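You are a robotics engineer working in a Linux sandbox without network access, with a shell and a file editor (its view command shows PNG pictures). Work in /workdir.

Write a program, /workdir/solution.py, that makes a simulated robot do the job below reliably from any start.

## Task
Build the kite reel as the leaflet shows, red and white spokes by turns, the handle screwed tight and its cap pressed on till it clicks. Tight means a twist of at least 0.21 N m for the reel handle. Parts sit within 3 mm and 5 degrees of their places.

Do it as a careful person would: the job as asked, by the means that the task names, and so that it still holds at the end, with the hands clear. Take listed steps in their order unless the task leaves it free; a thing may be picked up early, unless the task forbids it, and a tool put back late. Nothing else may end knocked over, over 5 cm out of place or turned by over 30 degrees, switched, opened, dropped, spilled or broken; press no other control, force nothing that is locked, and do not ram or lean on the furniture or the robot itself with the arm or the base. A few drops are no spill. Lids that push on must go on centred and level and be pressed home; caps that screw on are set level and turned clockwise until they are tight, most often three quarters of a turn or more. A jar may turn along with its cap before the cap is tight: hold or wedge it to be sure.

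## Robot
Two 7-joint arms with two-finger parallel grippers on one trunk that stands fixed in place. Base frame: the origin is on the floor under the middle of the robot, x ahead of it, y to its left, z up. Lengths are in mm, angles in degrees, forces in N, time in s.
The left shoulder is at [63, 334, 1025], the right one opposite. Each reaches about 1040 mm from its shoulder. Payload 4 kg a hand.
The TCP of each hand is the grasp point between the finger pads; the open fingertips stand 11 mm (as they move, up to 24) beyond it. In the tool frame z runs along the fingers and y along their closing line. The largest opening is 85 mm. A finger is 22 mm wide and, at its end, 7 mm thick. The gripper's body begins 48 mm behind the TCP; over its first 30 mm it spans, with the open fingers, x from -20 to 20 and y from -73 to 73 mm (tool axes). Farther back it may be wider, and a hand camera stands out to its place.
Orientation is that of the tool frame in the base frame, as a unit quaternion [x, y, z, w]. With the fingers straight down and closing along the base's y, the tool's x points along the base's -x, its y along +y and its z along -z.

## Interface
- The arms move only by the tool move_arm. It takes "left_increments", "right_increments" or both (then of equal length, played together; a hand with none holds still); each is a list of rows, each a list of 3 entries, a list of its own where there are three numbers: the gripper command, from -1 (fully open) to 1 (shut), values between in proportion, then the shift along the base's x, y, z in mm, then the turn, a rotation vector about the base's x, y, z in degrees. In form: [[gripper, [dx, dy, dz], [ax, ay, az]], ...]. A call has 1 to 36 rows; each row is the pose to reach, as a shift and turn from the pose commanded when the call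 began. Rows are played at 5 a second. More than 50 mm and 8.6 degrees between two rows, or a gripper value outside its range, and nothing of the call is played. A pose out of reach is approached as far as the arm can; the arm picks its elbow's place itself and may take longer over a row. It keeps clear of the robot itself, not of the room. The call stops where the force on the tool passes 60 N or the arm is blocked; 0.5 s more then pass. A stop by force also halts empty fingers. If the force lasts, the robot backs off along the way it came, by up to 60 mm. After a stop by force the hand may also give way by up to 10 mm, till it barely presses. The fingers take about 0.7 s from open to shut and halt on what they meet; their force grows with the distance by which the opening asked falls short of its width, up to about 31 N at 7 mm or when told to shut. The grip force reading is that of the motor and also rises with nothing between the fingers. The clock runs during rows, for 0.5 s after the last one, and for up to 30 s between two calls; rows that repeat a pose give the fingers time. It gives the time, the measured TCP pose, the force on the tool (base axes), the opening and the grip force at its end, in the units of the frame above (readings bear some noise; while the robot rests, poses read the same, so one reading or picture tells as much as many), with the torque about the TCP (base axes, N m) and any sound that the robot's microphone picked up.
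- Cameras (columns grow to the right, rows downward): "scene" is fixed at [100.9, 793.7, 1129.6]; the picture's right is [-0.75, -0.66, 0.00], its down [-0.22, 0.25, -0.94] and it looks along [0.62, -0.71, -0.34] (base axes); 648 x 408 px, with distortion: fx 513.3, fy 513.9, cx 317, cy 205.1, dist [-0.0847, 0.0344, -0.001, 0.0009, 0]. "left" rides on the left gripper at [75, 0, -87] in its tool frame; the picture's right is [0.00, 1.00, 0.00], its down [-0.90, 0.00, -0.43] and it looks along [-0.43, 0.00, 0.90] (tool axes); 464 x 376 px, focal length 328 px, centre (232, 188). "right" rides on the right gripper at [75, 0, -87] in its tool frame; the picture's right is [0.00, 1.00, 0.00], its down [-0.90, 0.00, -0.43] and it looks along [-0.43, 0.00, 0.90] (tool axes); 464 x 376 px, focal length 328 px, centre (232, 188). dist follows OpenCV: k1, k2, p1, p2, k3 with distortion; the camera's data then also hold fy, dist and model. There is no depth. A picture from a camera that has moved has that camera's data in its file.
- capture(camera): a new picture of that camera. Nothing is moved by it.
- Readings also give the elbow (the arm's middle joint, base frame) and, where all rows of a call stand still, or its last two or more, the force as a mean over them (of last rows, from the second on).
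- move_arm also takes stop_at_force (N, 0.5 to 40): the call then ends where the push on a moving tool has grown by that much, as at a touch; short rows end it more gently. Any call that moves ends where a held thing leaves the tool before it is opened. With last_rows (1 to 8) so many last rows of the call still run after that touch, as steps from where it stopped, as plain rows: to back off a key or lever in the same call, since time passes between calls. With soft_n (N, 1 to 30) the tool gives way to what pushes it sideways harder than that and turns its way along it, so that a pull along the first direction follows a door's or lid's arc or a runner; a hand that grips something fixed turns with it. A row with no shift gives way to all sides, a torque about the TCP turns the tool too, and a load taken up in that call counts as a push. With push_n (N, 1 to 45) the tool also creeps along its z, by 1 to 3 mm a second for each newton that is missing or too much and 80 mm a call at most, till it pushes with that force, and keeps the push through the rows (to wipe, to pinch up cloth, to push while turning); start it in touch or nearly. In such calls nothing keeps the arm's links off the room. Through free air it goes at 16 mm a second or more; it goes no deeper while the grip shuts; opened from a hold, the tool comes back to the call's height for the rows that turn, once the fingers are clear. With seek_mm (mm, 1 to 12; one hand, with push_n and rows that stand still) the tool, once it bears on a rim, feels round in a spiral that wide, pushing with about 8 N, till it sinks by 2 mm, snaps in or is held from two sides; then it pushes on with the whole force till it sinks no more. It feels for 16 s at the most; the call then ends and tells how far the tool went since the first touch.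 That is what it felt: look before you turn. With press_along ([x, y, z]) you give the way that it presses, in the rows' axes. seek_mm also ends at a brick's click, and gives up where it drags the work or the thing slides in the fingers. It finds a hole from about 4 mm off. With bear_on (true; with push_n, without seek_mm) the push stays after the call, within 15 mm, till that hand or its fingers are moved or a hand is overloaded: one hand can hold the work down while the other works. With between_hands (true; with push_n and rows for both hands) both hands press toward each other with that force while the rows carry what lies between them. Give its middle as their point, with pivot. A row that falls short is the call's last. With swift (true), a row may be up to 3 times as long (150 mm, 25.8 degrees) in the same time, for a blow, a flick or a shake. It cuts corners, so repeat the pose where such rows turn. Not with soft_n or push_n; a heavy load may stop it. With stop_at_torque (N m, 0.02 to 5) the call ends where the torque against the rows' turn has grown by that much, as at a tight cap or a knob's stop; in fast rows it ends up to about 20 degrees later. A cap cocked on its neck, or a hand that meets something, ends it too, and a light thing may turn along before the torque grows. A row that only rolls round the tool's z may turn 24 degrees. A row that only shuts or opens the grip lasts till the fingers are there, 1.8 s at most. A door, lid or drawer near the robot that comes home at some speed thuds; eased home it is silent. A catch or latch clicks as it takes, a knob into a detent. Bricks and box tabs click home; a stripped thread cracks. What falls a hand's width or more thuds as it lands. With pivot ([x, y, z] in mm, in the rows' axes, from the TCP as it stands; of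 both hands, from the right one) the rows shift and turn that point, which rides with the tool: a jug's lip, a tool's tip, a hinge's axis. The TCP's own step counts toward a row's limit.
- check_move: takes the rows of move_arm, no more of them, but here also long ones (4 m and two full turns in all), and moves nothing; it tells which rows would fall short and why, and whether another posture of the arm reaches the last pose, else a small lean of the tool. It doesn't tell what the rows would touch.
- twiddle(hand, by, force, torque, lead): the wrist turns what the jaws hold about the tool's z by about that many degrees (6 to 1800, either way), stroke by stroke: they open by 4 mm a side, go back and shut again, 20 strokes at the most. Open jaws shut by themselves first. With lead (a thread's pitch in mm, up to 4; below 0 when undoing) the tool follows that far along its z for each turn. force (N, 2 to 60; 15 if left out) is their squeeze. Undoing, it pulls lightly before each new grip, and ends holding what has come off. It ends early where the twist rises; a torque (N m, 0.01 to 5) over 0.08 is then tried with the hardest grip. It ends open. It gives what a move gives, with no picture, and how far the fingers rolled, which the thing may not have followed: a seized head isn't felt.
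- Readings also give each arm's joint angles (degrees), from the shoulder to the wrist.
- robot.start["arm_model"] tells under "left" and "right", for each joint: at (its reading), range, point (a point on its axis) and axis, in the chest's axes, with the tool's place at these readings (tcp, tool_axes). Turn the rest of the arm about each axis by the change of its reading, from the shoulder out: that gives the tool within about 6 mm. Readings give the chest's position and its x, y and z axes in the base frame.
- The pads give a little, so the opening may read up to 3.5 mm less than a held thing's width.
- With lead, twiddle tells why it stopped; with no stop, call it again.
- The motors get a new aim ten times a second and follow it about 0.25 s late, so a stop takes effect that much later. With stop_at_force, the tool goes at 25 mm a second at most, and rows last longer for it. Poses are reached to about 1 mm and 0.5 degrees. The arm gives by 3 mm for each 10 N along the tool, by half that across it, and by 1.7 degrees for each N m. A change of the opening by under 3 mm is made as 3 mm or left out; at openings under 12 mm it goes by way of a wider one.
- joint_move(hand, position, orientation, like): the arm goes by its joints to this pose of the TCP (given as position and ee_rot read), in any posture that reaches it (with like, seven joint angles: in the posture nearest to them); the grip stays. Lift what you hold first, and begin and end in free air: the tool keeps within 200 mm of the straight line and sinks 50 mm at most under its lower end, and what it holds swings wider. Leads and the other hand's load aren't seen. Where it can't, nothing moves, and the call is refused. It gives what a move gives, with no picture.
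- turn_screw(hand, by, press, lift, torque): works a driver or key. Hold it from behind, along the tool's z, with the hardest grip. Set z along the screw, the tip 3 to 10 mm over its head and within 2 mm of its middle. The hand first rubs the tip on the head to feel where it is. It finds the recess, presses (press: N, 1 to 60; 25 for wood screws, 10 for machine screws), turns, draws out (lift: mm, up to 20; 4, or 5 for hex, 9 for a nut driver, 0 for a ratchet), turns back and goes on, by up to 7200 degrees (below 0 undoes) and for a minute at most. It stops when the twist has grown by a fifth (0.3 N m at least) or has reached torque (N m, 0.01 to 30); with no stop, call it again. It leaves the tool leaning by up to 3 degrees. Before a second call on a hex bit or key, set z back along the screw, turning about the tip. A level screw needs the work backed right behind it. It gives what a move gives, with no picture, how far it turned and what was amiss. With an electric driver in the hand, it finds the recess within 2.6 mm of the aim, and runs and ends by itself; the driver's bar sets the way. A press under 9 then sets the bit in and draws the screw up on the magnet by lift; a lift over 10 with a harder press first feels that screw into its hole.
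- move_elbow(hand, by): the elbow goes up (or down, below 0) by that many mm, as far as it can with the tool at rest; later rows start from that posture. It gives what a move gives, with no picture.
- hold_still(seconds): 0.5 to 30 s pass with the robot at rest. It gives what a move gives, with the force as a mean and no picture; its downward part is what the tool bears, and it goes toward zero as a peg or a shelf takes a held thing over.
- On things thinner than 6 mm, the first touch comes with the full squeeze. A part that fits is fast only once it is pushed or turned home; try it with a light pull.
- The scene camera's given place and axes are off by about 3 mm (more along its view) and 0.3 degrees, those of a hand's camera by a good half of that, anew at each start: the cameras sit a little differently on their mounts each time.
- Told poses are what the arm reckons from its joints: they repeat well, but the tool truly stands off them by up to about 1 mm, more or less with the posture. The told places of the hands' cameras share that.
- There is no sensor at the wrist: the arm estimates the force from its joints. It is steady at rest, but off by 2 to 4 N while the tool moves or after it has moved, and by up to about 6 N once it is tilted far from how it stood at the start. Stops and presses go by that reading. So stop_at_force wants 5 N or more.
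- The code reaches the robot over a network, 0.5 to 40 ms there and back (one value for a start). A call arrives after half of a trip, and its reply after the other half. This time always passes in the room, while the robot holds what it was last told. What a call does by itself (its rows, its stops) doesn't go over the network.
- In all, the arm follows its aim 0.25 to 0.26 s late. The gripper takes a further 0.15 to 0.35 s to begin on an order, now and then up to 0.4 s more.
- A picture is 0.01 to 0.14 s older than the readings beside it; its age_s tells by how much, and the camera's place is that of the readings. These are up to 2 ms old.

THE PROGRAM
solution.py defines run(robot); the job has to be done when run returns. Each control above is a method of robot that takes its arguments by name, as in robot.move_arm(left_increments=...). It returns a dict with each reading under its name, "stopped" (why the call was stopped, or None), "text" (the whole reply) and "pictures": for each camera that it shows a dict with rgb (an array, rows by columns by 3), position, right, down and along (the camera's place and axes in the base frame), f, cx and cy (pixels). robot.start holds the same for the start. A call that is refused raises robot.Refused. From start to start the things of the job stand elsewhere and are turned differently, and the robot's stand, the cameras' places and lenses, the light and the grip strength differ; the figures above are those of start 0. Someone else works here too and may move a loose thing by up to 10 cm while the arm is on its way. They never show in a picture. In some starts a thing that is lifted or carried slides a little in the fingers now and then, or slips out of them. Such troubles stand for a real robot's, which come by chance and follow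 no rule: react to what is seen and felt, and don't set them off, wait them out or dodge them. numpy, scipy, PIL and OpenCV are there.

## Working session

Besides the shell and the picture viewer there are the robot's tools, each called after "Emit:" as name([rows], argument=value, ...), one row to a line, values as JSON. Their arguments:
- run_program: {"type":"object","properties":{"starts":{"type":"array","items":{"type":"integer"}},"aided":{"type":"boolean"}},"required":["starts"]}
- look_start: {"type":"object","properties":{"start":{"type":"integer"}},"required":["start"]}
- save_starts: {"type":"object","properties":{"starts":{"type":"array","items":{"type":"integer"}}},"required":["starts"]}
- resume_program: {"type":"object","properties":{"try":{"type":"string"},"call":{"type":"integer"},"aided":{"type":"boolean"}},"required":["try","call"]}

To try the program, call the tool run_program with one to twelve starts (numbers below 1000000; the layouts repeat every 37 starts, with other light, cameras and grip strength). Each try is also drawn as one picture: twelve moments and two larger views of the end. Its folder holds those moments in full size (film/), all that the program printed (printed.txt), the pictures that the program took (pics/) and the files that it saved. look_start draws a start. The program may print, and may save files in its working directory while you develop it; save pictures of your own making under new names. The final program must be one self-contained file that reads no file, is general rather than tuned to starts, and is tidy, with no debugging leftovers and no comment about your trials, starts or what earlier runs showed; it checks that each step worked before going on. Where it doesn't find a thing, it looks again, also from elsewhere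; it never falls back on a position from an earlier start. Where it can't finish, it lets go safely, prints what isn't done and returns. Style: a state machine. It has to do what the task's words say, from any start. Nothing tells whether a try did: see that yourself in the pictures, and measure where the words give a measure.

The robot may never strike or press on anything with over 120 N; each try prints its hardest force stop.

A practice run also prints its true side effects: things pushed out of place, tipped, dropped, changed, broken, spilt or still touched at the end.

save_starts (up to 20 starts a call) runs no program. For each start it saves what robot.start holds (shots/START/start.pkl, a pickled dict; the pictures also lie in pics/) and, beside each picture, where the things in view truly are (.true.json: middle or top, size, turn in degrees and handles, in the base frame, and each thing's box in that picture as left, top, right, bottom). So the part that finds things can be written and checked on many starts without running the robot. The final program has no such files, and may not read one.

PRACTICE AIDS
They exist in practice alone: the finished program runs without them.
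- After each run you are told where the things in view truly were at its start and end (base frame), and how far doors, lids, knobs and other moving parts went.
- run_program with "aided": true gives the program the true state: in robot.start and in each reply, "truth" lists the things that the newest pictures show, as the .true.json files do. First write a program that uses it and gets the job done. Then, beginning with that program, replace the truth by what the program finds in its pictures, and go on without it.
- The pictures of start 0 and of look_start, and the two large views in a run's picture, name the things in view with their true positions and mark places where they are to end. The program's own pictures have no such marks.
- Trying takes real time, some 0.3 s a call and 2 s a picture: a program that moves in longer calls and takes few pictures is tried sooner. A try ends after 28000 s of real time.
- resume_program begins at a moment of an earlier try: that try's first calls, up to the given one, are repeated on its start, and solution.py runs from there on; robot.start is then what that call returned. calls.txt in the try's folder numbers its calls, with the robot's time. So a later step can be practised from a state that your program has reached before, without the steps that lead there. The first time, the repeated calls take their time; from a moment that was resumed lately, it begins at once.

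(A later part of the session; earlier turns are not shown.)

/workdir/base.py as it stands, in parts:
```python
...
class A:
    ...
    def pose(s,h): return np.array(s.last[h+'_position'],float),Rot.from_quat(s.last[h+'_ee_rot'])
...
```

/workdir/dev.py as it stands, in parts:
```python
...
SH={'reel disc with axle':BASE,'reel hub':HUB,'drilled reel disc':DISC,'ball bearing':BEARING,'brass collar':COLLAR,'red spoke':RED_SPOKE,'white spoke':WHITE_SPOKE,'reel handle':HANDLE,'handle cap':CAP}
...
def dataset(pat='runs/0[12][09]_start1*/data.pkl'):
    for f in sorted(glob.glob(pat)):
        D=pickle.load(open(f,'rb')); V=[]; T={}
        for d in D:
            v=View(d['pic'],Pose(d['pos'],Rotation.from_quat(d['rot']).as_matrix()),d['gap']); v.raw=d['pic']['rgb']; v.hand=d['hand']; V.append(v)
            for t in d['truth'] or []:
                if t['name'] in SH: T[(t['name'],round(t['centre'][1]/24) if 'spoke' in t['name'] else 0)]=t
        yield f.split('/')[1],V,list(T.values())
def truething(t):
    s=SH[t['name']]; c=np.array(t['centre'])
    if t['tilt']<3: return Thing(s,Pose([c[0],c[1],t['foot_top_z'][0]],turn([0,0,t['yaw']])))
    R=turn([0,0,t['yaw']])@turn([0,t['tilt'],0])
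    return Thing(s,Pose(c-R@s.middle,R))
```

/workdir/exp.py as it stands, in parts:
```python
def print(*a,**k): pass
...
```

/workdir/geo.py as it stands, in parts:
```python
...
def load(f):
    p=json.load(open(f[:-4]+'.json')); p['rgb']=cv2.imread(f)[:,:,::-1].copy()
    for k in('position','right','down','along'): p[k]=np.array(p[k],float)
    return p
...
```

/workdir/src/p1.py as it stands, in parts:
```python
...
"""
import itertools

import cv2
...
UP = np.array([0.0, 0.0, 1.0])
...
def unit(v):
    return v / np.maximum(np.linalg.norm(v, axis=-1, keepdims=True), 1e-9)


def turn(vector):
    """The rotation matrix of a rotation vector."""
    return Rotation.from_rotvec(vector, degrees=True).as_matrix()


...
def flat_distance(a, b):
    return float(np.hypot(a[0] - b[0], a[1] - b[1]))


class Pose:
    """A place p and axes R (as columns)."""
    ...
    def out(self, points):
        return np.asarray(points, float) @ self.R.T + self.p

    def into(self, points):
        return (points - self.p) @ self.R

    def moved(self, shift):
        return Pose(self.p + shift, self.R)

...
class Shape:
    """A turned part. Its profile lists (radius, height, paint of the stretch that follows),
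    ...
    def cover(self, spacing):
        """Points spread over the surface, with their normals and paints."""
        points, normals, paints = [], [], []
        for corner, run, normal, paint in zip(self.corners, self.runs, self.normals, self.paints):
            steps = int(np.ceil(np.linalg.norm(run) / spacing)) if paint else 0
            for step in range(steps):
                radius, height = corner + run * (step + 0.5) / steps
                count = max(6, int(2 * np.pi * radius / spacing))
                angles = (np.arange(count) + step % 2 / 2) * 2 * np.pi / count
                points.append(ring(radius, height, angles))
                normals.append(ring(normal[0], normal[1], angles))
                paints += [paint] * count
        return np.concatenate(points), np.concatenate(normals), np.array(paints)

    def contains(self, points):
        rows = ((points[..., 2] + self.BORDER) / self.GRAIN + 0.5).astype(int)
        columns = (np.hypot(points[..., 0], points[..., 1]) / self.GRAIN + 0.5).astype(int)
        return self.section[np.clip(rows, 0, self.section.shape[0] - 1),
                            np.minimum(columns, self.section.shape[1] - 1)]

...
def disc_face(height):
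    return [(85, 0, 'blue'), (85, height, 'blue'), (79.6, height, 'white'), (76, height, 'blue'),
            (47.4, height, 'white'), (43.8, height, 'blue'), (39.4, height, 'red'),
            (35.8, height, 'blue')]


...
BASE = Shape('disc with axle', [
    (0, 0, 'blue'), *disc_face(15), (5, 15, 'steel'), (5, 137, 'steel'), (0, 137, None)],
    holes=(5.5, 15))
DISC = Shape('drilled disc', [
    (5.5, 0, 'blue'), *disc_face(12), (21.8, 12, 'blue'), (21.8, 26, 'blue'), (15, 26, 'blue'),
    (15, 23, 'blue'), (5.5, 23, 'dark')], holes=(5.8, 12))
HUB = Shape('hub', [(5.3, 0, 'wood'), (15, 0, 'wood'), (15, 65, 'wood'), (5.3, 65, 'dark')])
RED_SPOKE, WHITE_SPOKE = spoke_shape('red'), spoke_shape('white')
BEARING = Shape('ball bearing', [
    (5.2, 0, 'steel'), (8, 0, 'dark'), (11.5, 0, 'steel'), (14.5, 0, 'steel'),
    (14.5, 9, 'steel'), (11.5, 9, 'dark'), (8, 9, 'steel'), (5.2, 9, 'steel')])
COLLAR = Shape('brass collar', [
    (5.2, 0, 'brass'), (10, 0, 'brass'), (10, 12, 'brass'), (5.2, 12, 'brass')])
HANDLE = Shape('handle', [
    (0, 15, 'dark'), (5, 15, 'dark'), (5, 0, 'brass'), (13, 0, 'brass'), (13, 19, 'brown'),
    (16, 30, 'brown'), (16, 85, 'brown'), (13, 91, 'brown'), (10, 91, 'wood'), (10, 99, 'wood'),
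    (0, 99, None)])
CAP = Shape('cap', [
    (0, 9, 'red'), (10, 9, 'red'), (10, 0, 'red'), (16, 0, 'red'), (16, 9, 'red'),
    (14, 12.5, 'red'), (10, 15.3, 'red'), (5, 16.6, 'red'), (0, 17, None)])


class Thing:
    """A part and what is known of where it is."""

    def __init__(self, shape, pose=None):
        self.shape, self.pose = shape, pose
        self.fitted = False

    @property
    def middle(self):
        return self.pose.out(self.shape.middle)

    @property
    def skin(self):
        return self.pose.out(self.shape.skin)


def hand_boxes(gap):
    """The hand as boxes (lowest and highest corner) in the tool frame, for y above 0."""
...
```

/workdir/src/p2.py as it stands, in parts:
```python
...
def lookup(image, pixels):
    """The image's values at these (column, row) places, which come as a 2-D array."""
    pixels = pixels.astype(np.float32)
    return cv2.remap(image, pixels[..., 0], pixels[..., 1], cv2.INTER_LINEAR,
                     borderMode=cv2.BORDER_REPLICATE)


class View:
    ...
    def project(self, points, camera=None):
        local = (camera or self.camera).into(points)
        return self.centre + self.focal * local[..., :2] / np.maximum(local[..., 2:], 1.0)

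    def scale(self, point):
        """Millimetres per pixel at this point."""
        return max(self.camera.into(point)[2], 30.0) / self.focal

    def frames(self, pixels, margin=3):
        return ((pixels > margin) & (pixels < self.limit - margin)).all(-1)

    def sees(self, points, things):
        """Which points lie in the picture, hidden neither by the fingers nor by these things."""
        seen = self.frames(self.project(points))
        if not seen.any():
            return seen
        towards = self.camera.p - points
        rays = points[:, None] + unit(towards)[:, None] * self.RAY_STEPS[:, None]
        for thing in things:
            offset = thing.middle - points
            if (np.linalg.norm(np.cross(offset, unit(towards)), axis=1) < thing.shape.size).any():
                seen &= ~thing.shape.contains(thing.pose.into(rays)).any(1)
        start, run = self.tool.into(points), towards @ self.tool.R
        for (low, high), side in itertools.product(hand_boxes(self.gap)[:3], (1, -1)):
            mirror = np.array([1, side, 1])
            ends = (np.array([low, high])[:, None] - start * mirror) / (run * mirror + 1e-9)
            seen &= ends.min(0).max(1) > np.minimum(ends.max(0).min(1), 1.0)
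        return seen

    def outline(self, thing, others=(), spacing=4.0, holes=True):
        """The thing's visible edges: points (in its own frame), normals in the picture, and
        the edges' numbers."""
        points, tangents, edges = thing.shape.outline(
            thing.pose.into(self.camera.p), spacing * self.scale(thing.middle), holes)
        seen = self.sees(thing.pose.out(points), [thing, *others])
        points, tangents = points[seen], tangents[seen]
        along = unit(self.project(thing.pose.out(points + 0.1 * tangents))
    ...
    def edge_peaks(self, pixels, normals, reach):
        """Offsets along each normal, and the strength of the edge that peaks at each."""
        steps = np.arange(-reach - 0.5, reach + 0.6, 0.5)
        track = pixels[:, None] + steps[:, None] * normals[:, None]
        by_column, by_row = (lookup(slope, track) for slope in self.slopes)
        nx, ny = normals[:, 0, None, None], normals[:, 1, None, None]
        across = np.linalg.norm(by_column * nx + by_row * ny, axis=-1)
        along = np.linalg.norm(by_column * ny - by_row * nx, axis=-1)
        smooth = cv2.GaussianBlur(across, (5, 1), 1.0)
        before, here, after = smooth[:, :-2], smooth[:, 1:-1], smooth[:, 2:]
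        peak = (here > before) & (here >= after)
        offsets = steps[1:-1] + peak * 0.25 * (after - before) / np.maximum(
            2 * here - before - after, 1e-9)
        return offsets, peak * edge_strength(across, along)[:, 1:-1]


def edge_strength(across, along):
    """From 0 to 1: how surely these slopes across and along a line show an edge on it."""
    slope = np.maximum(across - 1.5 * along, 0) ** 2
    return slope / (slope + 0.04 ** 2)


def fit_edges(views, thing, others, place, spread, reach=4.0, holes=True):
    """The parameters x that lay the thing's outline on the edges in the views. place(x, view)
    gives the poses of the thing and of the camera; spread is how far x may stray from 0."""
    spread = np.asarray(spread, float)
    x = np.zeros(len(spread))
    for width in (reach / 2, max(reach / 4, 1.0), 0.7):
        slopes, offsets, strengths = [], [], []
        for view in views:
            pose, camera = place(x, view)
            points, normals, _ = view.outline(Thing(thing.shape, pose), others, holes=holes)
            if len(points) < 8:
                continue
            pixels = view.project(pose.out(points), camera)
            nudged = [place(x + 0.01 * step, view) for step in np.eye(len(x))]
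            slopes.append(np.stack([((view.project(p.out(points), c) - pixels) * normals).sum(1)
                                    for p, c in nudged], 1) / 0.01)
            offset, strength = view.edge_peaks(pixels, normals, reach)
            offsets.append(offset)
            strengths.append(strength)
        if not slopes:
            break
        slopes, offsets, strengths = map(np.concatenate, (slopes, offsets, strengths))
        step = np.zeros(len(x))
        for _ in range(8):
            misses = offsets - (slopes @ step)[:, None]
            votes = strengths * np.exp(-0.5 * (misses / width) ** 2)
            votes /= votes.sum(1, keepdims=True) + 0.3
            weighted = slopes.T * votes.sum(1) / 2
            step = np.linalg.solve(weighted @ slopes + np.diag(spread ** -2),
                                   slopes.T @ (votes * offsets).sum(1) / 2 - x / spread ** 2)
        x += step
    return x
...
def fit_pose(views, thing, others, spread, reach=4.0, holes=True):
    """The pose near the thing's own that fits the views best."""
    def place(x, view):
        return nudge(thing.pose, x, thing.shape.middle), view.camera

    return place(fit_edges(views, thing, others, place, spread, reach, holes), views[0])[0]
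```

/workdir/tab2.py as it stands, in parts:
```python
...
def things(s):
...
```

View /workdir/v/m.png

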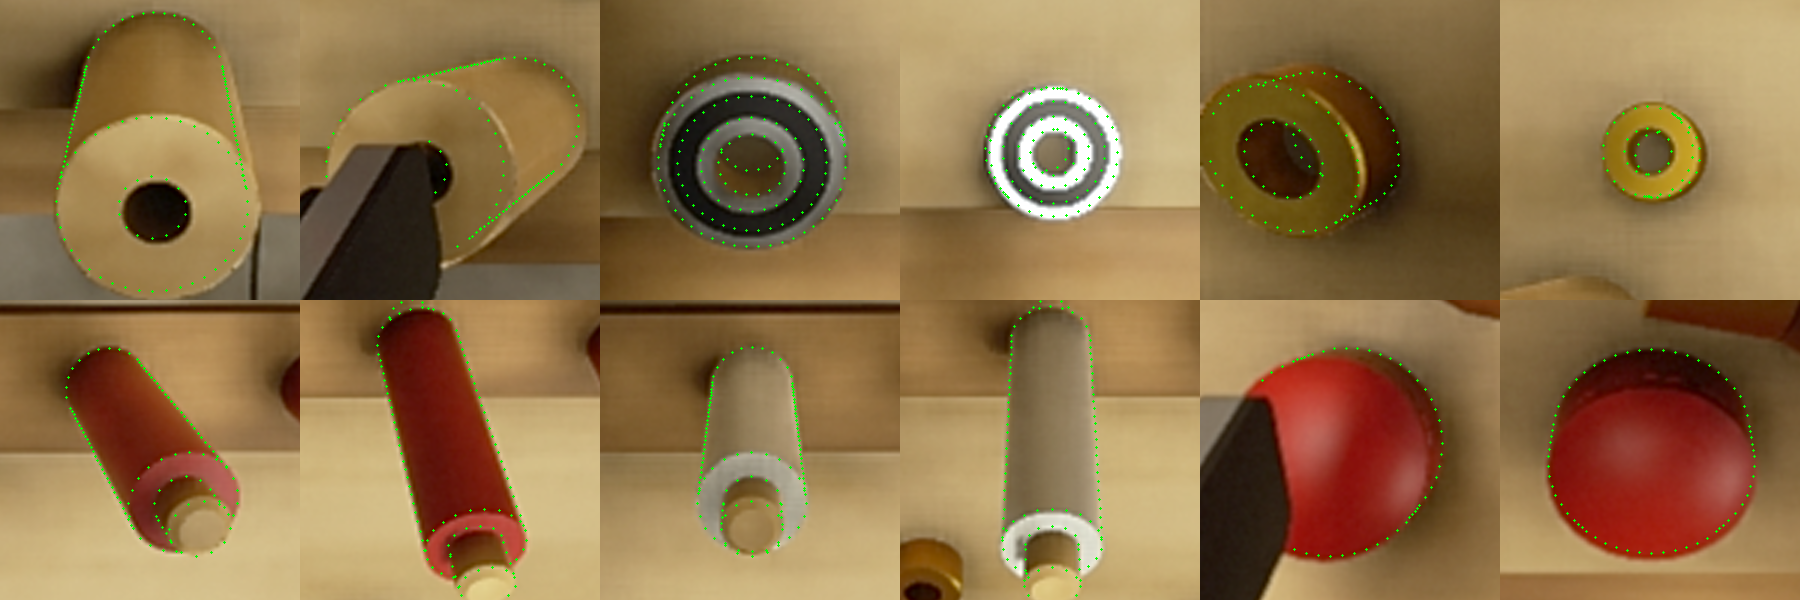

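View /workdir/v/m2.png

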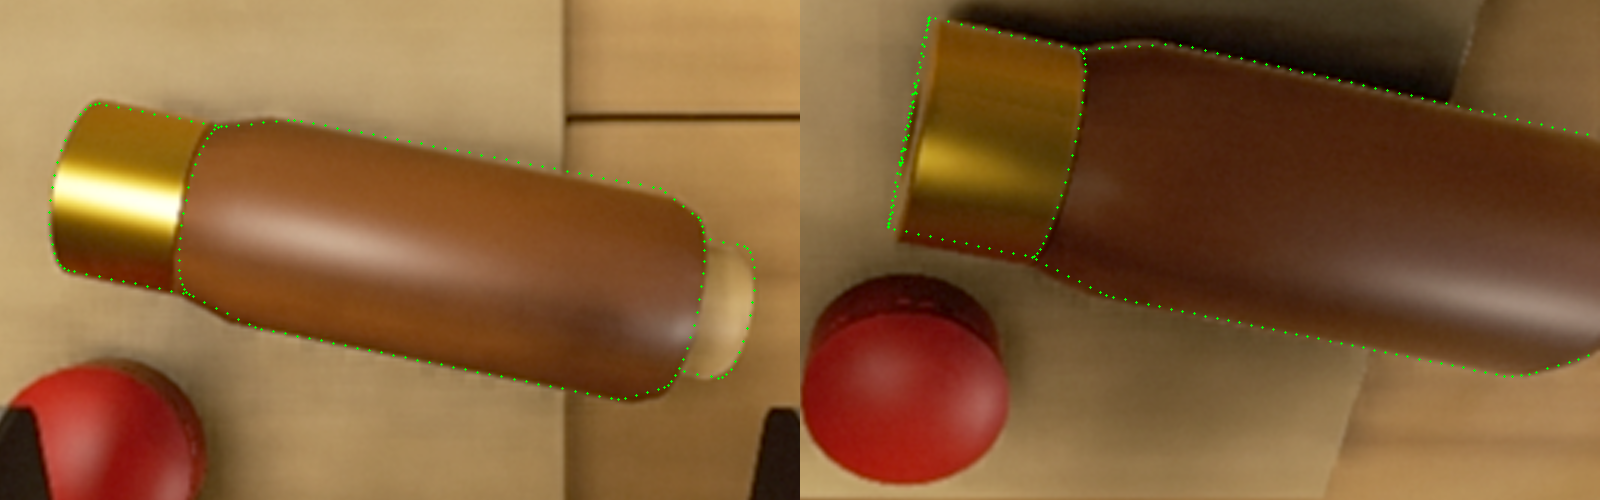

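```bash
cd /workdir; python3 - <<'EOF'
s=open('src/p1.py').read()
a=s.index("BEARING = Shape"); b=s.index("class Thing")
s=s[:a]+'''BEARING = Shape('ball bearing', [
    (5.2, 0, 'steel'), (8.2, 0, 'dark'), (12.1, 0, 'steel'), (14.6, 0, 'steel'),
    (14.6, 9, 'steel'), (12.1, 9, 'dark'), (8.2, 9, 'steel'), (5.2, 9, 'bore')])
COLLAR = Shape('brass collar', [
    (5.2, 0, 'brass'), (10.2, 0, 'brass'), (10.2, 12, 'brass'), (5.2, 12, 'bore')])
HANDLE = Shape('handle', [
    (0, 15, 'bore'), (5, 15, 'bore'), (5, 0, 'brass'), (13.3, 0, 'brass'), (13.3, 19, 'brown'),
    (16, 30, 'brown'), (16, 85, 'brown'), (13.2, 91, 'brown'), (10, 91, 'wood'),
    (10, 99, 'wood'), (0, 99, None)])
CAP = Shape('cap', [
    (0, 9, 'bore'), (10, 9, 'bore'), (10, 0, 'red'), (16, 0, 'red'), (16, 10.5, 'red'),
    (13.5, 13.5, 'red'), (9.5, 15.6, 'red'), (5, 16.7, 'red'), (0, 17, None)])


'''+s[b:]
open('src/p1.py','w').write(s)
EOF
cat > t.py <<'EOF'
from dev import *
S={}
def chroma(c):
    l=np.log(c+8); return np.stack([l[...,0]-l[...,1],l[...,1]-l[...,2],c.mean(-1)],-1)
for name,V,T in dataset():
    TH=[truething(t) for t in T]
    for v in V:
        c=chroma(v.rgb[::4,::4].reshape(-1,3)); w=c[(c[:,1]>.3)&(c[:,0]>0)&(c[:,2]>70)]; ref=np.median(w,0)
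        S.setdefault('ref',[]).append(ref[None])
        bd=chroma(lookup(v.rgb,v.project(np.array([[[800,y,744.] for y in np.linspace(v.camera.p[1]-100,v.camera.p[1]+100,9) if -250<y<450] or [[800,v.camera.p[1],744]]])))[0])
        S.setdefault('board',[]).append(bd)
        for th,t in zip(TH,T):
            if t['tilt']>3 and th.shape is not HANDLE: continue
            if not v.sees(th.pose.out(th.shape.middle*2)[None],[]).all(): continue
            oth=[o for o in TH if o is not th]
            q=Thing(th.shape,th.pose)
            for r in (6,3): q.pose=fit_pose([v],q,oth,[4,4,1,.2,.2,1],r)
            P=q.skin; N=q.shape.skin_normals@q.pose.R.T
            f=(N*unit(v.camera.p-P)).sum(1)>.35
            P=P[f]; pa=q.shape.skin_paints[f]; m=v.sees(P,[q]+oth)
            if m.sum()==0: continue
            c=chroma(lookup(v.rgb,v.project(P[m])[None])[0])
            for p in set(pa[m]): S.setdefault(q.shape.name+':'+p,[]).append(c[pa[m]==p])
for k in sorted(S):
    a=np.concatenate(S[k]); print(k.ljust(24),len(a),*[np.percentile(a[:,i],[3,20,50,80,97]) for i in range(3)])
EOF
python3 t.py
```

```text
ball bearing:bore        236 [0.04 0.13 0.26 0.32 0.38] [0.06 0.16 0.4  0.56 0.7 ] [ 32.96  42.85  58.17  80.71 142.78]
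ball bearing:dark        1647 [-0.01  0.03  0.06  0.12  0.19] [0.01 0.04 0.08 0.13 0.21] [ 27.9   43.24  81.33 121.79 146.26]
ball bearing:steel       2693 [-0.01  0.02  0.05  0.18  0.33] [0.01 0.03 0.07 0.24 0.61] [ 57.06  79.49 169.94 207.35 230.94]
board                    396 [0.08 0.15 0.19 0.24 0.35] [0.32 0.44 0.49 0.55 0.64] [ 95.56 128.21 146.25 163.61 183.4 ]
brass collar:bore        145 [0.1  0.34 0.54 0.67 0.78] [0.51 0.94 1.16 1.45 1.62] [ 20.07  30.99  39.6   60.77 165.58]
brass collar:brass       1313 [0.   0.02 0.3  0.43 0.64] [0.04 0.14 1.27 1.49 1.8 ] [ 44.56  60.33  96.46 217.51 242.06]
cap:red                  4586 [0.68 0.94 1.25 1.5  1.74] [0.03 0.14 0.27 0.49 0.67] [ 35.66  63.67  80.78 100.94 127.23]
disc with axle:blue      7335 [-0.39 -0.26 -0.15 -0.07  0.01] [-0.5  -0.4  -0.31 -0.22 -0.15] [ 67.07  98.2  119.07 137.39 156.84]
disc with axle:red       606 [0.32 0.43 0.51 0.66 0.83] [-0.32 -0.21 -0.11 -0.05 -0.01] [ 97.59 117.82 134.82 149.3  161.07]
disc with axle:steel     290 [-0.77 -0.04  0.01  0.07  0.15] [-0.71 -0.44 -0.01  0.07  0.13] [ 39.35  61.32  99.21 213.33 252.77]
disc with axle:white     2025 [-0.04 -0.01  0.01  0.03  0.05] [-0.04 -0.01  0.    0.03  0.05] [183.91 206.76 223.74 237.08 245.42]
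drilled disc:blue        16371 [-0.45 -0.32 -0.19 -0.08  0.04] [-0.54 -0.45 -0.37 -0.26 -0.13] [ 63.83  87.62 104.93 125.71 157.23]
drilled disc:dark        83 [-0.43 -0.33 -0.19  0.    0.25] [-0.79 -0.67 -0.5  -0.38 -0.12] [ 3.2   6.11 15.13 37.2  97.21]
drilled disc:red         1076 [0.28 0.47 0.63 0.77 0.88] [-0.35 -0.26 -0.17 -0.09 -0.02] [ 87.04 104.13 117.55 133.51 162.06]
drilled disc:white       3436 [-0.03 -0.01  0.    0.03  0.05] [-0.04 -0.02 -0.01  0.02  0.04] [178.47 197.27 214.59 234.98 244.35]
handle:bore              19 [0.18 0.31 0.37 0.64 0.79] [0.48 0.55 0.66 0.92 1.28] [ 17.79  32.01 100.22 121.63 129.59]
handle:brass             1447 [0.13 0.2  0.41 0.64 0.74] [0.33 0.45 0.65 0.96 1.59] [ 44.03  61.05  92.79 137.45 176.13]
handle:brown             5946 [0.13 0.36 0.58 0.68 0.78] [0.26 0.46 0.74 1.02 1.76] [ 36.33  52.24  72.04 102.38 153.78]
handle:wood              632 [0.09 0.23 0.38 0.55 0.7 ] [0.19 0.49 1.01 1.62 2.01] [ 30.91  50.71  80.91 123.3  168.58]
hub:dark                 247 [0.15 0.27 0.45 0.57 0.79] [0.25 0.49 0.7  1.03 1.21] [  6.34  15.81  33.53  67.14 163.97]
hub:wood                 2892 [0.08 0.13 0.18 0.37 0.56] [0.3  0.38 0.54 0.74 1.26] [ 47.16  89.77 158.02 184.32 212.95]
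red spoke:red            3693 [0.37 0.67 1.3  1.56 1.71] [0.16 0.31 0.55 0.74 0.9 ] [ 21.75  38.38  57.63 101.66 146.35]
red spoke:wood           1266 [0.09 0.15 0.2  0.35 0.86] [0.28 0.38 0.48 0.6  0.85] [ 48.49 112.3  158.3  181.34 205.53]
ref                      72 [0.13 0.18 0.21 0.25 0.29] [0.4  0.46 0.5  0.54 0.56] [112.67 124.92 140.52 155.66 169.34]
white spoke:white        3222 [0.02 0.06 0.1  0.3  0.43] [0.06 0.12 0.18 0.48 0.76] [ 46.05  80.87 164.94 197.44 226.05]
white spoke:wood         1205 [0.08 0.12 0.16 0.22 0.38] [0.23 0.34 0.42 0.52 0.72] [ 58.97 131.7  161.42 183.22 209.9 ]
```

```bash
cd /workdir; python3 - <<'EOF'
s=open('src/p1.py').read()
s=s.replace("""HUB = Shape('hub', [(5.3, 0, 'wood'), (15, 0, 'wood'), (15, 65, 'wood'), (5.3, 65, 'dark')])""",
"""HUB = Shape('hub', [(0, 0, 'dark'), (5.3, 0, 'wood'), (15, 0, 'wood'), (15, 65, 'wood'),
                    (5.3, 65, 'dark'), (0, 65, None)])""")
s=s.replace("""    (5.5, 0, 'blue'), *disc_face(12), (21.8, 12, 'blue'), (21.8, 26, 'blue'), (15, 26, 'blue'),
    (15, 23, 'blue'), (5.5, 23, 'dark')], holes=(5.8, 12))""","""    (0, 0, 'blue'), *disc_face(12), (21.8, 12, 'blue'), (21.8, 26, 'blue'), (15, 26, 'blue'),
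    (15, 23, 'blue'), (5.5, 23, 'bore'), (0, 23, None)], holes=(5.8, 12))""")
s=s.replace("(8.2, 0, 'dark')","(8.2, 0, 'seal')").replace("(12.1, 9, 'dark')","(12.1, 9, 'seal')")
s=s.replace("""            steps = int(np.ceil(np.linalg.norm(run) / spacing)) if paint else 0
""","""            steps = int(np.ceil(np.linalg.norm(run) / spacing)) if paint not in (None, 'bore') else 0
""")
open('src/p1.py','w').write(s)
s=open('src/p2.py').read()
s=s.replace('''    def sees(self, points, things):
        """Which points lie in the picture, hidden neither by the fingers nor by these things."""
        seen = self.frames(self.project(points))
        if not seen.any():
            return seen
        towards = self.camera.p - points
        rays = points[:, None] + unit(towards)[:, None] * self.RAY_STEPS[:, None]
        for thing in things:
            offset = thing.middle - points
            if (np.linalg.norm(np.cross(offset, unit(towards)), axis=1) < thing.shape.size).any():
                seen &= ~thing.shape.contains(thing.pose.into(rays)).any(1)
        start, run = self.tool.into(points), towards @ self.tool.R
        for (low, high), side in itertools.product(hand_boxes(self.gap)[:3], (1, -1)):
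            mirror = np.array([1, side, 1])
            ends = (np.array([low, high])[:, None] - start * mirror) / (run * mirror + 1e-9)
            seen &= ends.min(0).max(1) > np.minimum(ends.max(0).min(1), 1.0)
        return seen

    def outline(self, thing, others=(), spacing=4.0, holes=True):
        """The thing's visible edges: points (in its own frame), normals in the picture, and
        the edges' numbers."""
        points, tangents, edges = thing.shape.outline(
            thing.pose.into(self.camera.p), spacing * self.scale(thing.middle), holes)
        seen = self.sees(thing.pose.out(points), [thing, *others])
''','''    def past_fingers(self, points):
        """Which points lie in the picture and are not hidden by the fingers."""
        seen = self.frames(self.project(points))
        start, run = self.tool.into(points), (self.camera.p - points) @ self.tool.R
        for (low, high), side in itertools.product(hand_boxes(self.gap)[:3], (1, -1)):
            mirror = np.array([1, side, 1])
            ends = (np.array([low, high])[:, None] - start * mirror) / (run * mirror + 1e-9)
            seen &= np.maximum(ends.min(0).max(1), 0.0) > np.minimum(ends.max(0).min(1), 1.0)
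        return seen

    def past_things(self, points, things):
        """Which points are not hidden by these things."""
        seen = np.ones(len(points), bool)
        towards = unit(self.camera.p - points)
        for thing in things:
            offset = thing.middle - points
            aside = (offset ** 2).sum(1) - (offset * towards).sum(1) ** 2
            near = seen & (aside < thing.shape.size ** 2)
            if near.any():
                rays = points[near, None] + towards[near, None] * self.RAY_STEPS[:, None]
                seen[near] = ~thing.shape.contains(thing.pose.into(rays)).any(1)
        return seen

    def sees(self, points, things):
        seen = self.past_fingers(points)
        seen[seen] = self.past_things(points[seen], things)
        return seen

    def outline(self, thing, others=(), spacing=4.0, holes=True, whole=False):
        """The thing's visible edges (whole: all that it does not hide itself): points in its
        own frame, normals in the picture, and the edges' numbers."""
        points, tangents, edges = thing.shape.outline(
            thing.pose.into(self.camera.p), spacing * self.scale(thing.middle), holes)
        seen = (self.past_things if whole else self.sees)(thing.pose.out(points), [thing, *others])
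''')
s=s.replace('''        return offsets, peak * edge_strength(across, along)[:, 1:-1]
''','''        return offsets, peak * edge_strength(across, along)[:, 1:-1]

    @functools.cached_property
    def open_pixels(self):
        """Which pixels show something other than the fingers."""
        columns, rows = np.meshgrid(np.arange(self.limit[0] + 1), np.arange(self.limit[1] + 1))
        rays = (np.stack([columns, rows], -1)[::2, ::2] - self.centre) / self.focal
        far = self.camera.out(300 * np.dstack([rays, np.ones(rays.shape[:2])]))
        seen = self.past_fingers(far.reshape(-1, 3)).reshape(rays.shape[:2])
        return seen[rows // 2, columns // 2]

    def edge_maps(self, slack):
        """For each of eight directions, the strongest edge within slack pixels of each pixel."""
        maps = []
        for angle in np.arange(8) * np.pi / 8:
            across, along = (np.linalg.norm(self.slopes[0] * np.cos(a) + self.slopes[1] * np.sin(a),
                                            axis=-1) for a in (angle, angle + np.pi / 2))
            maps.append(self.widen(edge_strength(across, along), slack, 0.3))
        return np.array(maps)

    def widen(self, image, slack, unseen):
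        image = cv2.dilate(image.astype(np.float32), np.ones((2 * slack + 1,) * 2, np.uint8))
        return np.where(self.open_pixels, image, np.float32(unseen))

    def cells(self, points):
        """Row and column of the pixel nearest to each point."""
        pixels = np.clip(self.project(points) + 0.5, 0, self.limit).astype(int)
        return pixels[..., 1], pixels[..., 0]


def likeness(rgb, paint):
    """From 0 to 1: how well these colours go with the paint."""
    def above(value, low, high):
        return np.clip((value - low) / (high - low), 0, 1)

    logs = np.log(rgb + 8)
    red, yellow, light = logs[..., 0] - logs[..., 1], logs[..., 1] - logs[..., 2], rgb.mean(-1)
    grey = above(np.abs(red), 0.35, 0.15) * above(np.abs(yellow), 0.42, 0.25)
    warm = above(red, -0.05, 0.05) * above(yellow, 0.1, 0.25)
    if paint == 'blue':
        return above(yellow, 0.0, -0.15)
    if paint == 'red':
        return above(red - np.maximum(yellow, 0), 0.05, 0.3) * above(red, 0.25, 0.4)
    if paint == 'white':
        return np.maximum(grey, 0.4 * warm) * above(light, 15, 40)
    if paint == 'steel':
        return np.maximum(grey, 0.3)
    if paint == 'seal':
        return grey * above(light, 190, 150)
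    if paint == 'dark':
        return above(light, 110, 60)
    if paint == 'brass':
        return np.maximum.reduce([warm * above(yellow - red, 0.4, 0.7), above(light, 185, 210),
                                  0.3 * warm])
    if paint == 'brown':
        return above(red, 0.3, 0.48) * above(red - yellow, 0.5, 0.25) * above(light, 140, 105)
    return warm * above(red - yellow, 0.4, 0.1) * above(light, 12, 30)
''')
s+='''

def judge(views, thing, others):
    """From 0 to 1: how well the views bear out that the thing is where it is said to be."""
    shape = thing.shape
    edges, colours = [np.zeros(12)], {}
    for view in views:
        points, normals, _ = view.outline(thing, others, holes=False)
        if len(points) == 0:
            continue
        edges.append(view.edge_peaks(view.project(thing.pose.out(points)), normals, 1.5)[1].max(1))
        towards = unit(thing.pose.into(view.camera.p) - shape.skin)
        seen = (shape.skin_normals * towards).sum(1) > 0.35
        seen[seen] = view.sees(thing.skin[seen], [thing, *others])
        for paint in set(shape.skin_paints[seen]):
            cells = view.cells(thing.skin[seen & (shape.skin_paints == paint)])
            colours.setdefault(paint, []).extend(likeness(view.rgb[cells], paint))
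    if not colours:
        return 0.0
    colour = np.average([np.log(np.mean(c) + 0.1) for c in colours.values()],
                        weights=[min(len(c), 30) for c in colours.values()])
    return float(np.concatenate(edges).mean() * np.exp(colour))


def sweep(view, shape, attitudes, level, step, middle=None, radius=np.inf):
    """Scores and poses of the places in the view that look most like the shape resting on this
    level in one of these attitudes."""
    middle = view.camera.p if middle is None else middle
    span = np.arange(-min(radius, 330), min(radius, 330), step)
    grid = np.stack(np.meshgrid(middle[0] + span, middle[1] + span, [level]), -1).reshape(-1, 3)
    grid = grid[view.open_pixels[view.cells(grid + UP * 10)]
                | view.open_pixels[view.cells(grid + UP * shape.height)]]
    if len(grid) == 0:
        return []
    slack = max(1, int(0.5 * step / view.scale(grid.mean(0)) + 0.3))
    edge_maps = view.edge_maps(slack)
    paint_maps = {paint: view.widen(likeness(view.rgb, paint), slack, 0.45)
                  for paint in set(shape.skin_paints)}
    found = []
    for attitude in attitudes:
        rest = resting_pose(shape, attitude, np.zeros(3))
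        skin = rest.out(shape.skin)
        upper = (shape.skin_normals @ attitude[2] > 0.7) & (skin[:, 2] > 3)
        places, colour = grid, np.ones(len(grid))
        for paint in sorted(set(shape.skin_paints[upper])):
            points = skin[upper & (shape.skin_paints == paint)]
            points = points[np.linspace(0, len(points) - 1, 7).astype(int)]
            match = paint_maps[paint][view.cells(places[:, None] + points)].mean(1)
            keep = match > (0.48 if len(points) else 0)
            places, colour = places[keep], (colour * match)[keep]
        tiles = np.floor(places[:, :2] / 70) @ [1, 1000]
        for tile in np.unique(tiles):
            inside = places[tiles == tile]
            model = Thing(shape, rest.moved(inside.mean(0)))
            points, normals, _ = view.outline(model, spacing=5.0, holes=False, whole=True)
            directions = np.round(np.arctan2(normals[:, 1], normals[:, 0]) * 8 / np.pi).astype(int)
            cells = view.cells(inside[:, None] + rest.out(points))
            scores = edge_maps[(directions % 8, *cells)].mean(1) * colour[tiles == tile] ** 0.5
            for _ in range(2):
                best = inside[scores.argmax()]
                found.append((scores.max(), rest.moved(best)))
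                scores = scores * (np.linalg.norm(inside - best, axis=1) > 20)
    return found


def resting_pose(shape, attitude, spot):
    """The shape in this attitude with its middle above the spot and its lowest point at it."""
    upright = attitude[2, 2]
    lowest = (shape.corners[:, 1] * upright
              - shape.corners[:, 0] * np.sqrt(max(1 - upright ** 2, 0))).min()
    return Pose(spot - attitude @ shape.middle * [1, 1, 0] - UP * lowest, attitude)
'''
open('src/p2.py','w').write(s)
s=open('src/p1.py').read().replace("import itertools\n","import functools\nimport itertools\n"); open('src/p1.py','w').write(s)
EOF
cat > t.py <<'EOF'
from dev import *
UPR=[np.eye(3)]
def LY(n,per): return [turn([0,0,a])@turn([0,90,0]) for a in np.arange(n)*per/n]
TT={}
for name,V,T in dataset():
    line=name
    for s,att,step in ((BASE,UPR,2.5),(DISC,UPR,2.5),(RED_SPOKE,UPR,2),(WHITE_SPOKE,UPR,2),(BEARING,UPR,2),(CAP,UPR,2.5),(HANDLE,LY(48,360),4),(HUB,UPR,2),(COLLAR,UPR,2)):
        t0=time.time()
        C=[]
        for v in V: C+=[(sc,p,v) for sc,p in sweep(v,s,att,741,step)]
        C.sort(key=lambda c:-c[0]); K=[]
        for c in C:
            if all(flat_distance(c[1].out(s.middle),k[1].out(s.middle))>15 for k in K): K.append(c)
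            if len(K)>=(6 if 'spoke' in s.name else 4): break
        t1=time.time()
        tr=[t for t in T if SH[t['name']] is s]
        good=[];bad=[]
        for sc,p,v in K:
            q=Thing(s,p); vs=[w for w in V if w.hand==v.hand]
            sp=5 if s is HANDLE else 1
            q.pose=fit_pose([v],q,[],[3,3,1,sp,sp,sp],4,holes=False)
            q.pose=fit_pose(vs,q,[],[3,3,5,sp,sp,sp],6,holes=False)
            j=judge(vs,q,[])
            ok=any(flat_distance(q.middle,t['centre'])<7 for t in tr)
            (good if ok else bad).append((sc,j))
        line+=f" | {s.name.split()[0][:4]} {len(good)}/{len(tr)} "+(f"{min(g[0] for g in good):.2f},{min(g[1] for g in good):.2f}" if good else '-')+' '+(f"{max(g[0] for g in bad):.2f},{max(g[1] for g in bad):.2f}" if bad else '-')
        TT.setdefault(s.name,[]).append((t1-t0,time.time()-t1))
    print(line.replace('0.','.'),flush=True)
print({k:np.mean(v,0) for k,v in TT.items()})
EOF
python3 t.py
```

```text
019_start111 | disc 1/1 .98,.92 .83,.81 | dril 1/1 .96,1.04 .87,.87 | red 3/3 .81,.62 .37,.12 | whit 3/3 .89,.68 .76,.22 | ball 1/1 1.00,.87 .72,.21 | cap 1/1 .98,.91 .65,.15 | hand 1/1 .81,.73 .40,.17 | hub 1/1 .91,.80 .66,.39 | bras 1/1 .98,.72 .85,.17
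020_start113 | disc 1/1 .97,.82 .82,.77 | dril 1/1 .95,.98 .86,.87 | red 3/3 .78,.55 .39,.10 | whit 3/3 .89,.63 .84,.26 | ball 1/1 1.00,.78 .65,.18 | cap 1/1 .97,.89 .68,.15 | hand 1/1 .68,.45 .53,.21 | hub 1/1 .87,.76 .65,.38 | bras 1/1 .98,.77 .87,.19
020_start116 | disc 1/1 .97,.93 .66,.81 | dril 1/1 .96,1.02 .86,.87 | red 3/3 .79,.70 .37,.13 | whit 3/3 .92,.66 .70,.23 | ball 1/1 .99,.84 .82,.36 | cap 1/1 .97,.72 .65,.11 | hand 1/1 .73,.75 .42,.19 | hub 1/1 .90,.76 .61,.24 | bras 1/1 .98,.81 .75,.30
020_start120 | disc 1/1 .91,.91 .38,.67 | dril 1/1 .93,.80 .83,.83 | red 3/3 .76,.58 .36,.10 | whit 3/3 .89,.61 .78,.50 | ball 1/1 .99,.85 .70,.23 | cap 1/1 .94,.77 .65,.12 | hand 1/1 .73,.52 .43,.17 | hub 0/1 - .61,.24 | bras 1/1 .97,.44 .94,.24
020_start121 | disc 1/1 .96,.96 .74,.78 | dril 1/1 .98,1.04 .85,.88 | red 3/3 .73,.50 .36,.12 | whit 3/3 .88,.61 .89,.36 | ball 1/1 .99,.77 .64,.24 | cap 1/1 .96,.72 .68,.11 | hand 1/1 .82,.68 .46,.21 | hub 1/1 .78,.64 .60,.27 | bras 1/1 .98,.71 .95,.26
020_start125 | disc 1/1 .97,1.00 .89,.79 | dril 1/1 .97,1.04 .87,.90 | red 3/3 .77,.56 .34,.14 | whit 3/3 .89,.62 1.00,.35 | ball 1/1 .99,.80 .71,.18 | cap 1/1 .97,.75 .69,.14 | hand 1/1 .83,.72 .47,.26 | hub 1/1 .97,.63 .69,.28 | bras 1/1 .95,.73 .83,.17
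020_start126 | disc 1/1 .96,.91 .87,.80 | dril 1/1 .96,1.03 .85,.85 | red 3/3 .77,.77 .32,.09 | whit 3/3 .83,.70 .76,.27 | ball 1/1 .99,.91 .86,.26 | cap 1/1 .98,.82 .68,.14 | hand 1/1 .70,.65 .27,.16 | hub 1/1 .91,.75 .60,.29 | bras 1/1 .98,.85 .83,.16
020_start129 | disc 1/1 .96,.99 .59,.74 | dril 1/1 .96,1.02 .85,.89 | red 3/3 .76,.48 .33,.16 | whit 3/3 .87,.58 .88,.30 | ball 1/1 .99,.84 .66,.20 | cap 1/1 .95,.84 .62,.11 | hand 1/1 .83,.72 .32,.15 | hub 1/1 .86,.58 .59,.32 | bras 1/1 .98,.72 .88,.18
020_start130 | disc 1/1 .97,.92 .71,.69 | dril 1/1 .85,.93 .87,.89 | red 3/3 .77,.68 .29,.10 | whit 3/3 .87,.65 .94,.36 | ball 1/1 1.00,.81 .63,.21 | cap 1/1 .98,.79 .66,.12 | hand 1/1 .81,.50 .30,.20 | hub 1/1 .94,.75 .63,.32 | bras 1/1 .97,.79 .86,.24
020_start133 | disc 1/1 .88,.93 .84,.80 | dril 1/1 .95,1.01 .85,.88 | red 3/3 .77,.65 .33,.14 | whit 3/3 .90,.59 .90,.33 | ball 1/1 .99,.84 .68,.30 | cap 1/1 .98,.84 .65,.11 | hand 1/1 .83,.74 .31,.29 | hub 1/1 .82,.77 .65,.40 | bras 1/1 .96,.72 .86,.22
020_start134 | disc 1/1 .96,.94 .88,.77 | dril 1/1 .97,1.02 .85,.86 | red 3/3 .76,.64 .34,.08 | whit 3/3 .86,.70 .92,.37 | ball 1/1 .98,.79 .80,.23 | cap 1/1 .98,.84 .64,.10 | hand 1/1 .86,.61 .45,.22 | hub 1/1 .98,.65 .58,.18 | bras 1/1 .99,.84 .98,.28
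020_start146 | disc 1/1 .89,.94 .55,.79 | dril 1/1 .96,1.01 .80,.86 | red 3/3 .79,.60 .37,.13 | whit 3/3 .87,.62 .82,.34 | ball 1/1 .99,.88 .67,.21 | cap 1/1 .98,.89 .65,.15 | hand 1/1 .71,.64 .52,.25 | hub 1/1 .83,.77 .66,.29 | bras 1/1 .95,.80 .99,.20
{'disc with axle': array([1.03, 0.16]), 'drilled disc': array([0.75, 0.23]), 'red spoke': array([0.79, 0.18]), 'white spoke': array([1.15, 0.17]), 'ball bearing': array([1.41, 0.11]), 'cap': array([0.68, 0.09]), 'handle': array([2.69, 0.16]), 'hub': array([1.07, 0.1 ]), 'brass collar': array([0.81, 0.09])}
```

```bash
cd /workdir; cat > t.py <<'EOF'
from dev import *
d=pickle.load(open('shots/0/start.pkl','rb'))
print(d.keys())
for h in ('left','right'):
    m=d['arm_model'][h]
    print(m if h=='left' else '')
print(d['text'][:900])
EOF
python3 t.py; grep -n "check_move" -A3 runs/0*/printed.txt | head -10; grep -h -i "fall short\|in reach" runs/0*/printed.txt | cut -c1-420 | sort | uniq | head -8; grep -h -o "stopped.*\|heard.*" runs/0*/printed.txt | cut -c1-160 | sed 's/[0-9.]\+/N/g' | sort | uniq -c | sort -rn | head -20
```

```text
dict_keys(['stopped', 'text', 'clock', 'left_position', 'left_ee_rot', 'left_ft_force', 'left_wrist_torque', 'left_finger_gap', 'left_gripper_force', 'left_joint angles', 'left_elbow', 'right_position', 'right_ee_rot', 'right_ft_force', 'right_wrist_torque', 'right_finger_gap', 'right_gripper_force', 'right_joint angles', 'right_elbow', 'chest position', 'chest axes', 'pictures', 'arm_model'])
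{'at': [34.3, 21.61, 75.71, 92.58, -21.09, 82.38, -136.66], 'range': [[-175.0, 175.0], [-126.0, 126.0], [-175.0, 175.0], [2.0, 145.0], [-175.0, 175.0], [-117.0, 117.0], [-175.0, 175.0]], 'point': [[60.0, 330.0, -128.4], [63.0, 334.4, 0.0], [130.6, 296.0, 195.6], [198.5, 247.8, 388.9], [352.7, 385.0, 359.0], [429.2, 456.9, 344.9], [429.3, 456.8, 177.5]], 'axis': [[0.0, 0.0, -1.0], [0.5635, 0.8261, 0.0], [0.3043, -0.2076, 0.9297], [-0.6052, 0.7116, 0.357], [0.7212, 0.6799, -0.1326], [-0.6859, 0.7277, 0.0004], [-0.0003, 0.0003, -1.0]], 'slides': [False, False, False, False, False, False, False], 'tcp': [429.2, 456.9, 35.4], 'tool_axes': [[-1.0, 0.0005, 0.0003], [0.0005, 1.0, 0.0003], [-0.0003, 0.0003, -1.0]]}

clock: 0.0
left_position: [429.2, 456.9, 1060.3]
left_ee_rot: [0.0, 1.0, 0.0, 0.0]
left_ft_force: [0.0, 0.0, 0.0]
left_wrist_torque: [0.0, 0.0, 0.0]
left_finger_gap: 85.3
left_gripper_force: 0.0
left_joint angles: [34.3, 21.6, 75.7, 92.6, -21.1, 82.4, -136.7]
left_elbow: [199.2, 248.0, 1413.9]
right_position: [454.9, -68.3, 1029.7]
right_ee_rot: [0.001, 1.0, 0.001, 0.0]
right_ft_force: [0.0, 0.0, 0.0]
right_wrist_torque: [0.0, 0.0, 0.0]
right_finger_gap: 85.3
right_gripper_force: 0.0
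right_joint angles: [25.0, 24.2, -12.8, 79.4, 5.2, 77.0, 142.0]
right_elbow: [216.9, -262.8, 1409.0]
chest position: [-0.0, -0.0, 1025.0]
chest axes: [[1.0, 0.0, 0.0], [0.0, 1.0, 0.0], [0.0, 0.0, 1.0]]
left -170 {'stopped': None, 'text': 'every row is in reach', 'every row is in reach': '', 'truth': [{'name': 'reel disc with axle', 'centre': [633.0, 148.0, 813.0], 'size': [170.0, 170.0, 137.0], 'yaw': 1.0, 'tilt': 0, 'foot_top_z': [744.0, 881.0]}, {'name': 'reel hub', 'centre': [524.0, 453.0, 776.0], 'size': [30.0, 30.0, 65.0], 'yaw': 42.0, 'tilt': 0, 'foot_top_z': [744.0, 809.0]}, {'name': 'drilled reel disc', 'ce
left 170 {'stopped': None, 'text': 'left hand would fall short: row 1 (row 1: joint 6, 7 at its end (1 is at the shoulder); short by 2.0 mm and 105.0 degrees; another posture of the arm reaches the last pose)', 'left hand would fall short': 'row 1 (row 1: joint 6, 7 at its end (1 is at the shoulder); short by 2.0 mm and 105.0 degrees; another posture of the arm reaches the last pose)', 'truth': [{'name': 'reel disc w
right -170 {'stopped': None, 'text': 'every row is in reach', 'every row is in reach': '', 'truth': [{'name': 'reel disc with axle', 'centre': [633.0, 148.0, 813.0], 'size': [170.0, 170.0, 137.0], 'yaw': 1.0, 'tilt': 0, 'foot_top_z': [744.0, 881.0]}, {'name': 'reel hub', 'centre': [524.0, 453.0, 776.0], 'size': [30.0, 30.0, 65.0], 'yaw': 42.0, 'tilt': 0, 'foot_top_z': [744.0, 809.0]}, {'name': 'drilled reel disc', 'c
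right 170 {'stopped': None, 'text': 'right hand would fall short: row 1 (row 1: joint 6, 7 at its end (1 is at the shoulder); short by 1.0 mm and 110.0 degrees; another posture of the arm reaches the last pose)', 'right hand would fall short': 'row 1 (row 1: joint 6, 7 at its end (1 is at the shoulder); short by 1.0 mm and 110.0 degrees; another posture of the arm reaches the last pose)', 'truth': [{'name': 'reel dis
{'stopped': None, 'text': 'left hand would fall short: row 2 (row 2: joint 6 at its end (1 is at the shoulder); short by 175.0 mm and 0.0 degrees; no clear posture reaches the last pose from here)', 'left hand would fall short': 'row 2 (row 2: joint 6 at its end (1 is at the shoulder); short by 175.0 mm and 0.0 degrees; no clear posture reaches the last pose from here)', 'truth': [{'name': 'reel disc with axle', 'cen
     10 stopped in row N (left hand): the force on the tool changed by as much as was asked; the commanded pose now lies on the row's line, as far along as the tool go
      6 stopped in row N (left hand): the force on the tool changed by as much as was asked; the commanded pose now lies on the row's line, as far along as the tool got
      5 stopped in row N (right hand): the force on the tool changed by as much as was asked; the commanded pose now lies on the row's line, as far along as the tool g
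      3 stopped', 'text', 'clock', 'fingers rolled', 'strokes', 'truth', 'pictures']
      3 stopped in row N (left hand): it sank and bears again, or is held from two sides; the commanded pose is now the measured one
      2 stopped': None, 'text': 'every row is in reach', 'every row is in reach': '', 'truth': [{'name': 'reel disc with axle', 'centre': [N, N, N], 'size':
      2 stopped', 'text', 'clock', 'left_position', 'left_ee_rot', 'left_ft_force', 'left_wrist_torque', 'left_finger_gap', 'left_gripper_force', 'left_joint angles', '
      1 stopped': None, 'text': 'right hand would fall short: row N (row N: joint N, N at its end (N is at the shoulder); short by N mm and N degrees; another pos
      1 stopped': None, 'text': 'left hand would fall short: row N (row N: joint N, N at its end (N is at the shoulder); short by N mm and N degrees; another post
      1 stopped': None, 'text': 'left hand would fall short: row N (row N: joint N at its end (N is at the shoulder); short by N mm and N degrees; no clear postur
      1 stopped', 'text', 'taken', 'truth', 'pictures'])
      1 stopped in row N (right hand): the force on the tool changed by as much as was asked; the commanded pose now lies on the row's line, as far along as the tool go
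      1 stopped in row N (left hand): the force on the tool passed its limit at N N (the readings are from after the stop); the commanded pose is now the measured one 
      1 heard: thud stopped in row N (right hand): the held thing left the tool; the commanded pose is now the measured one
      1 heard: snap
```

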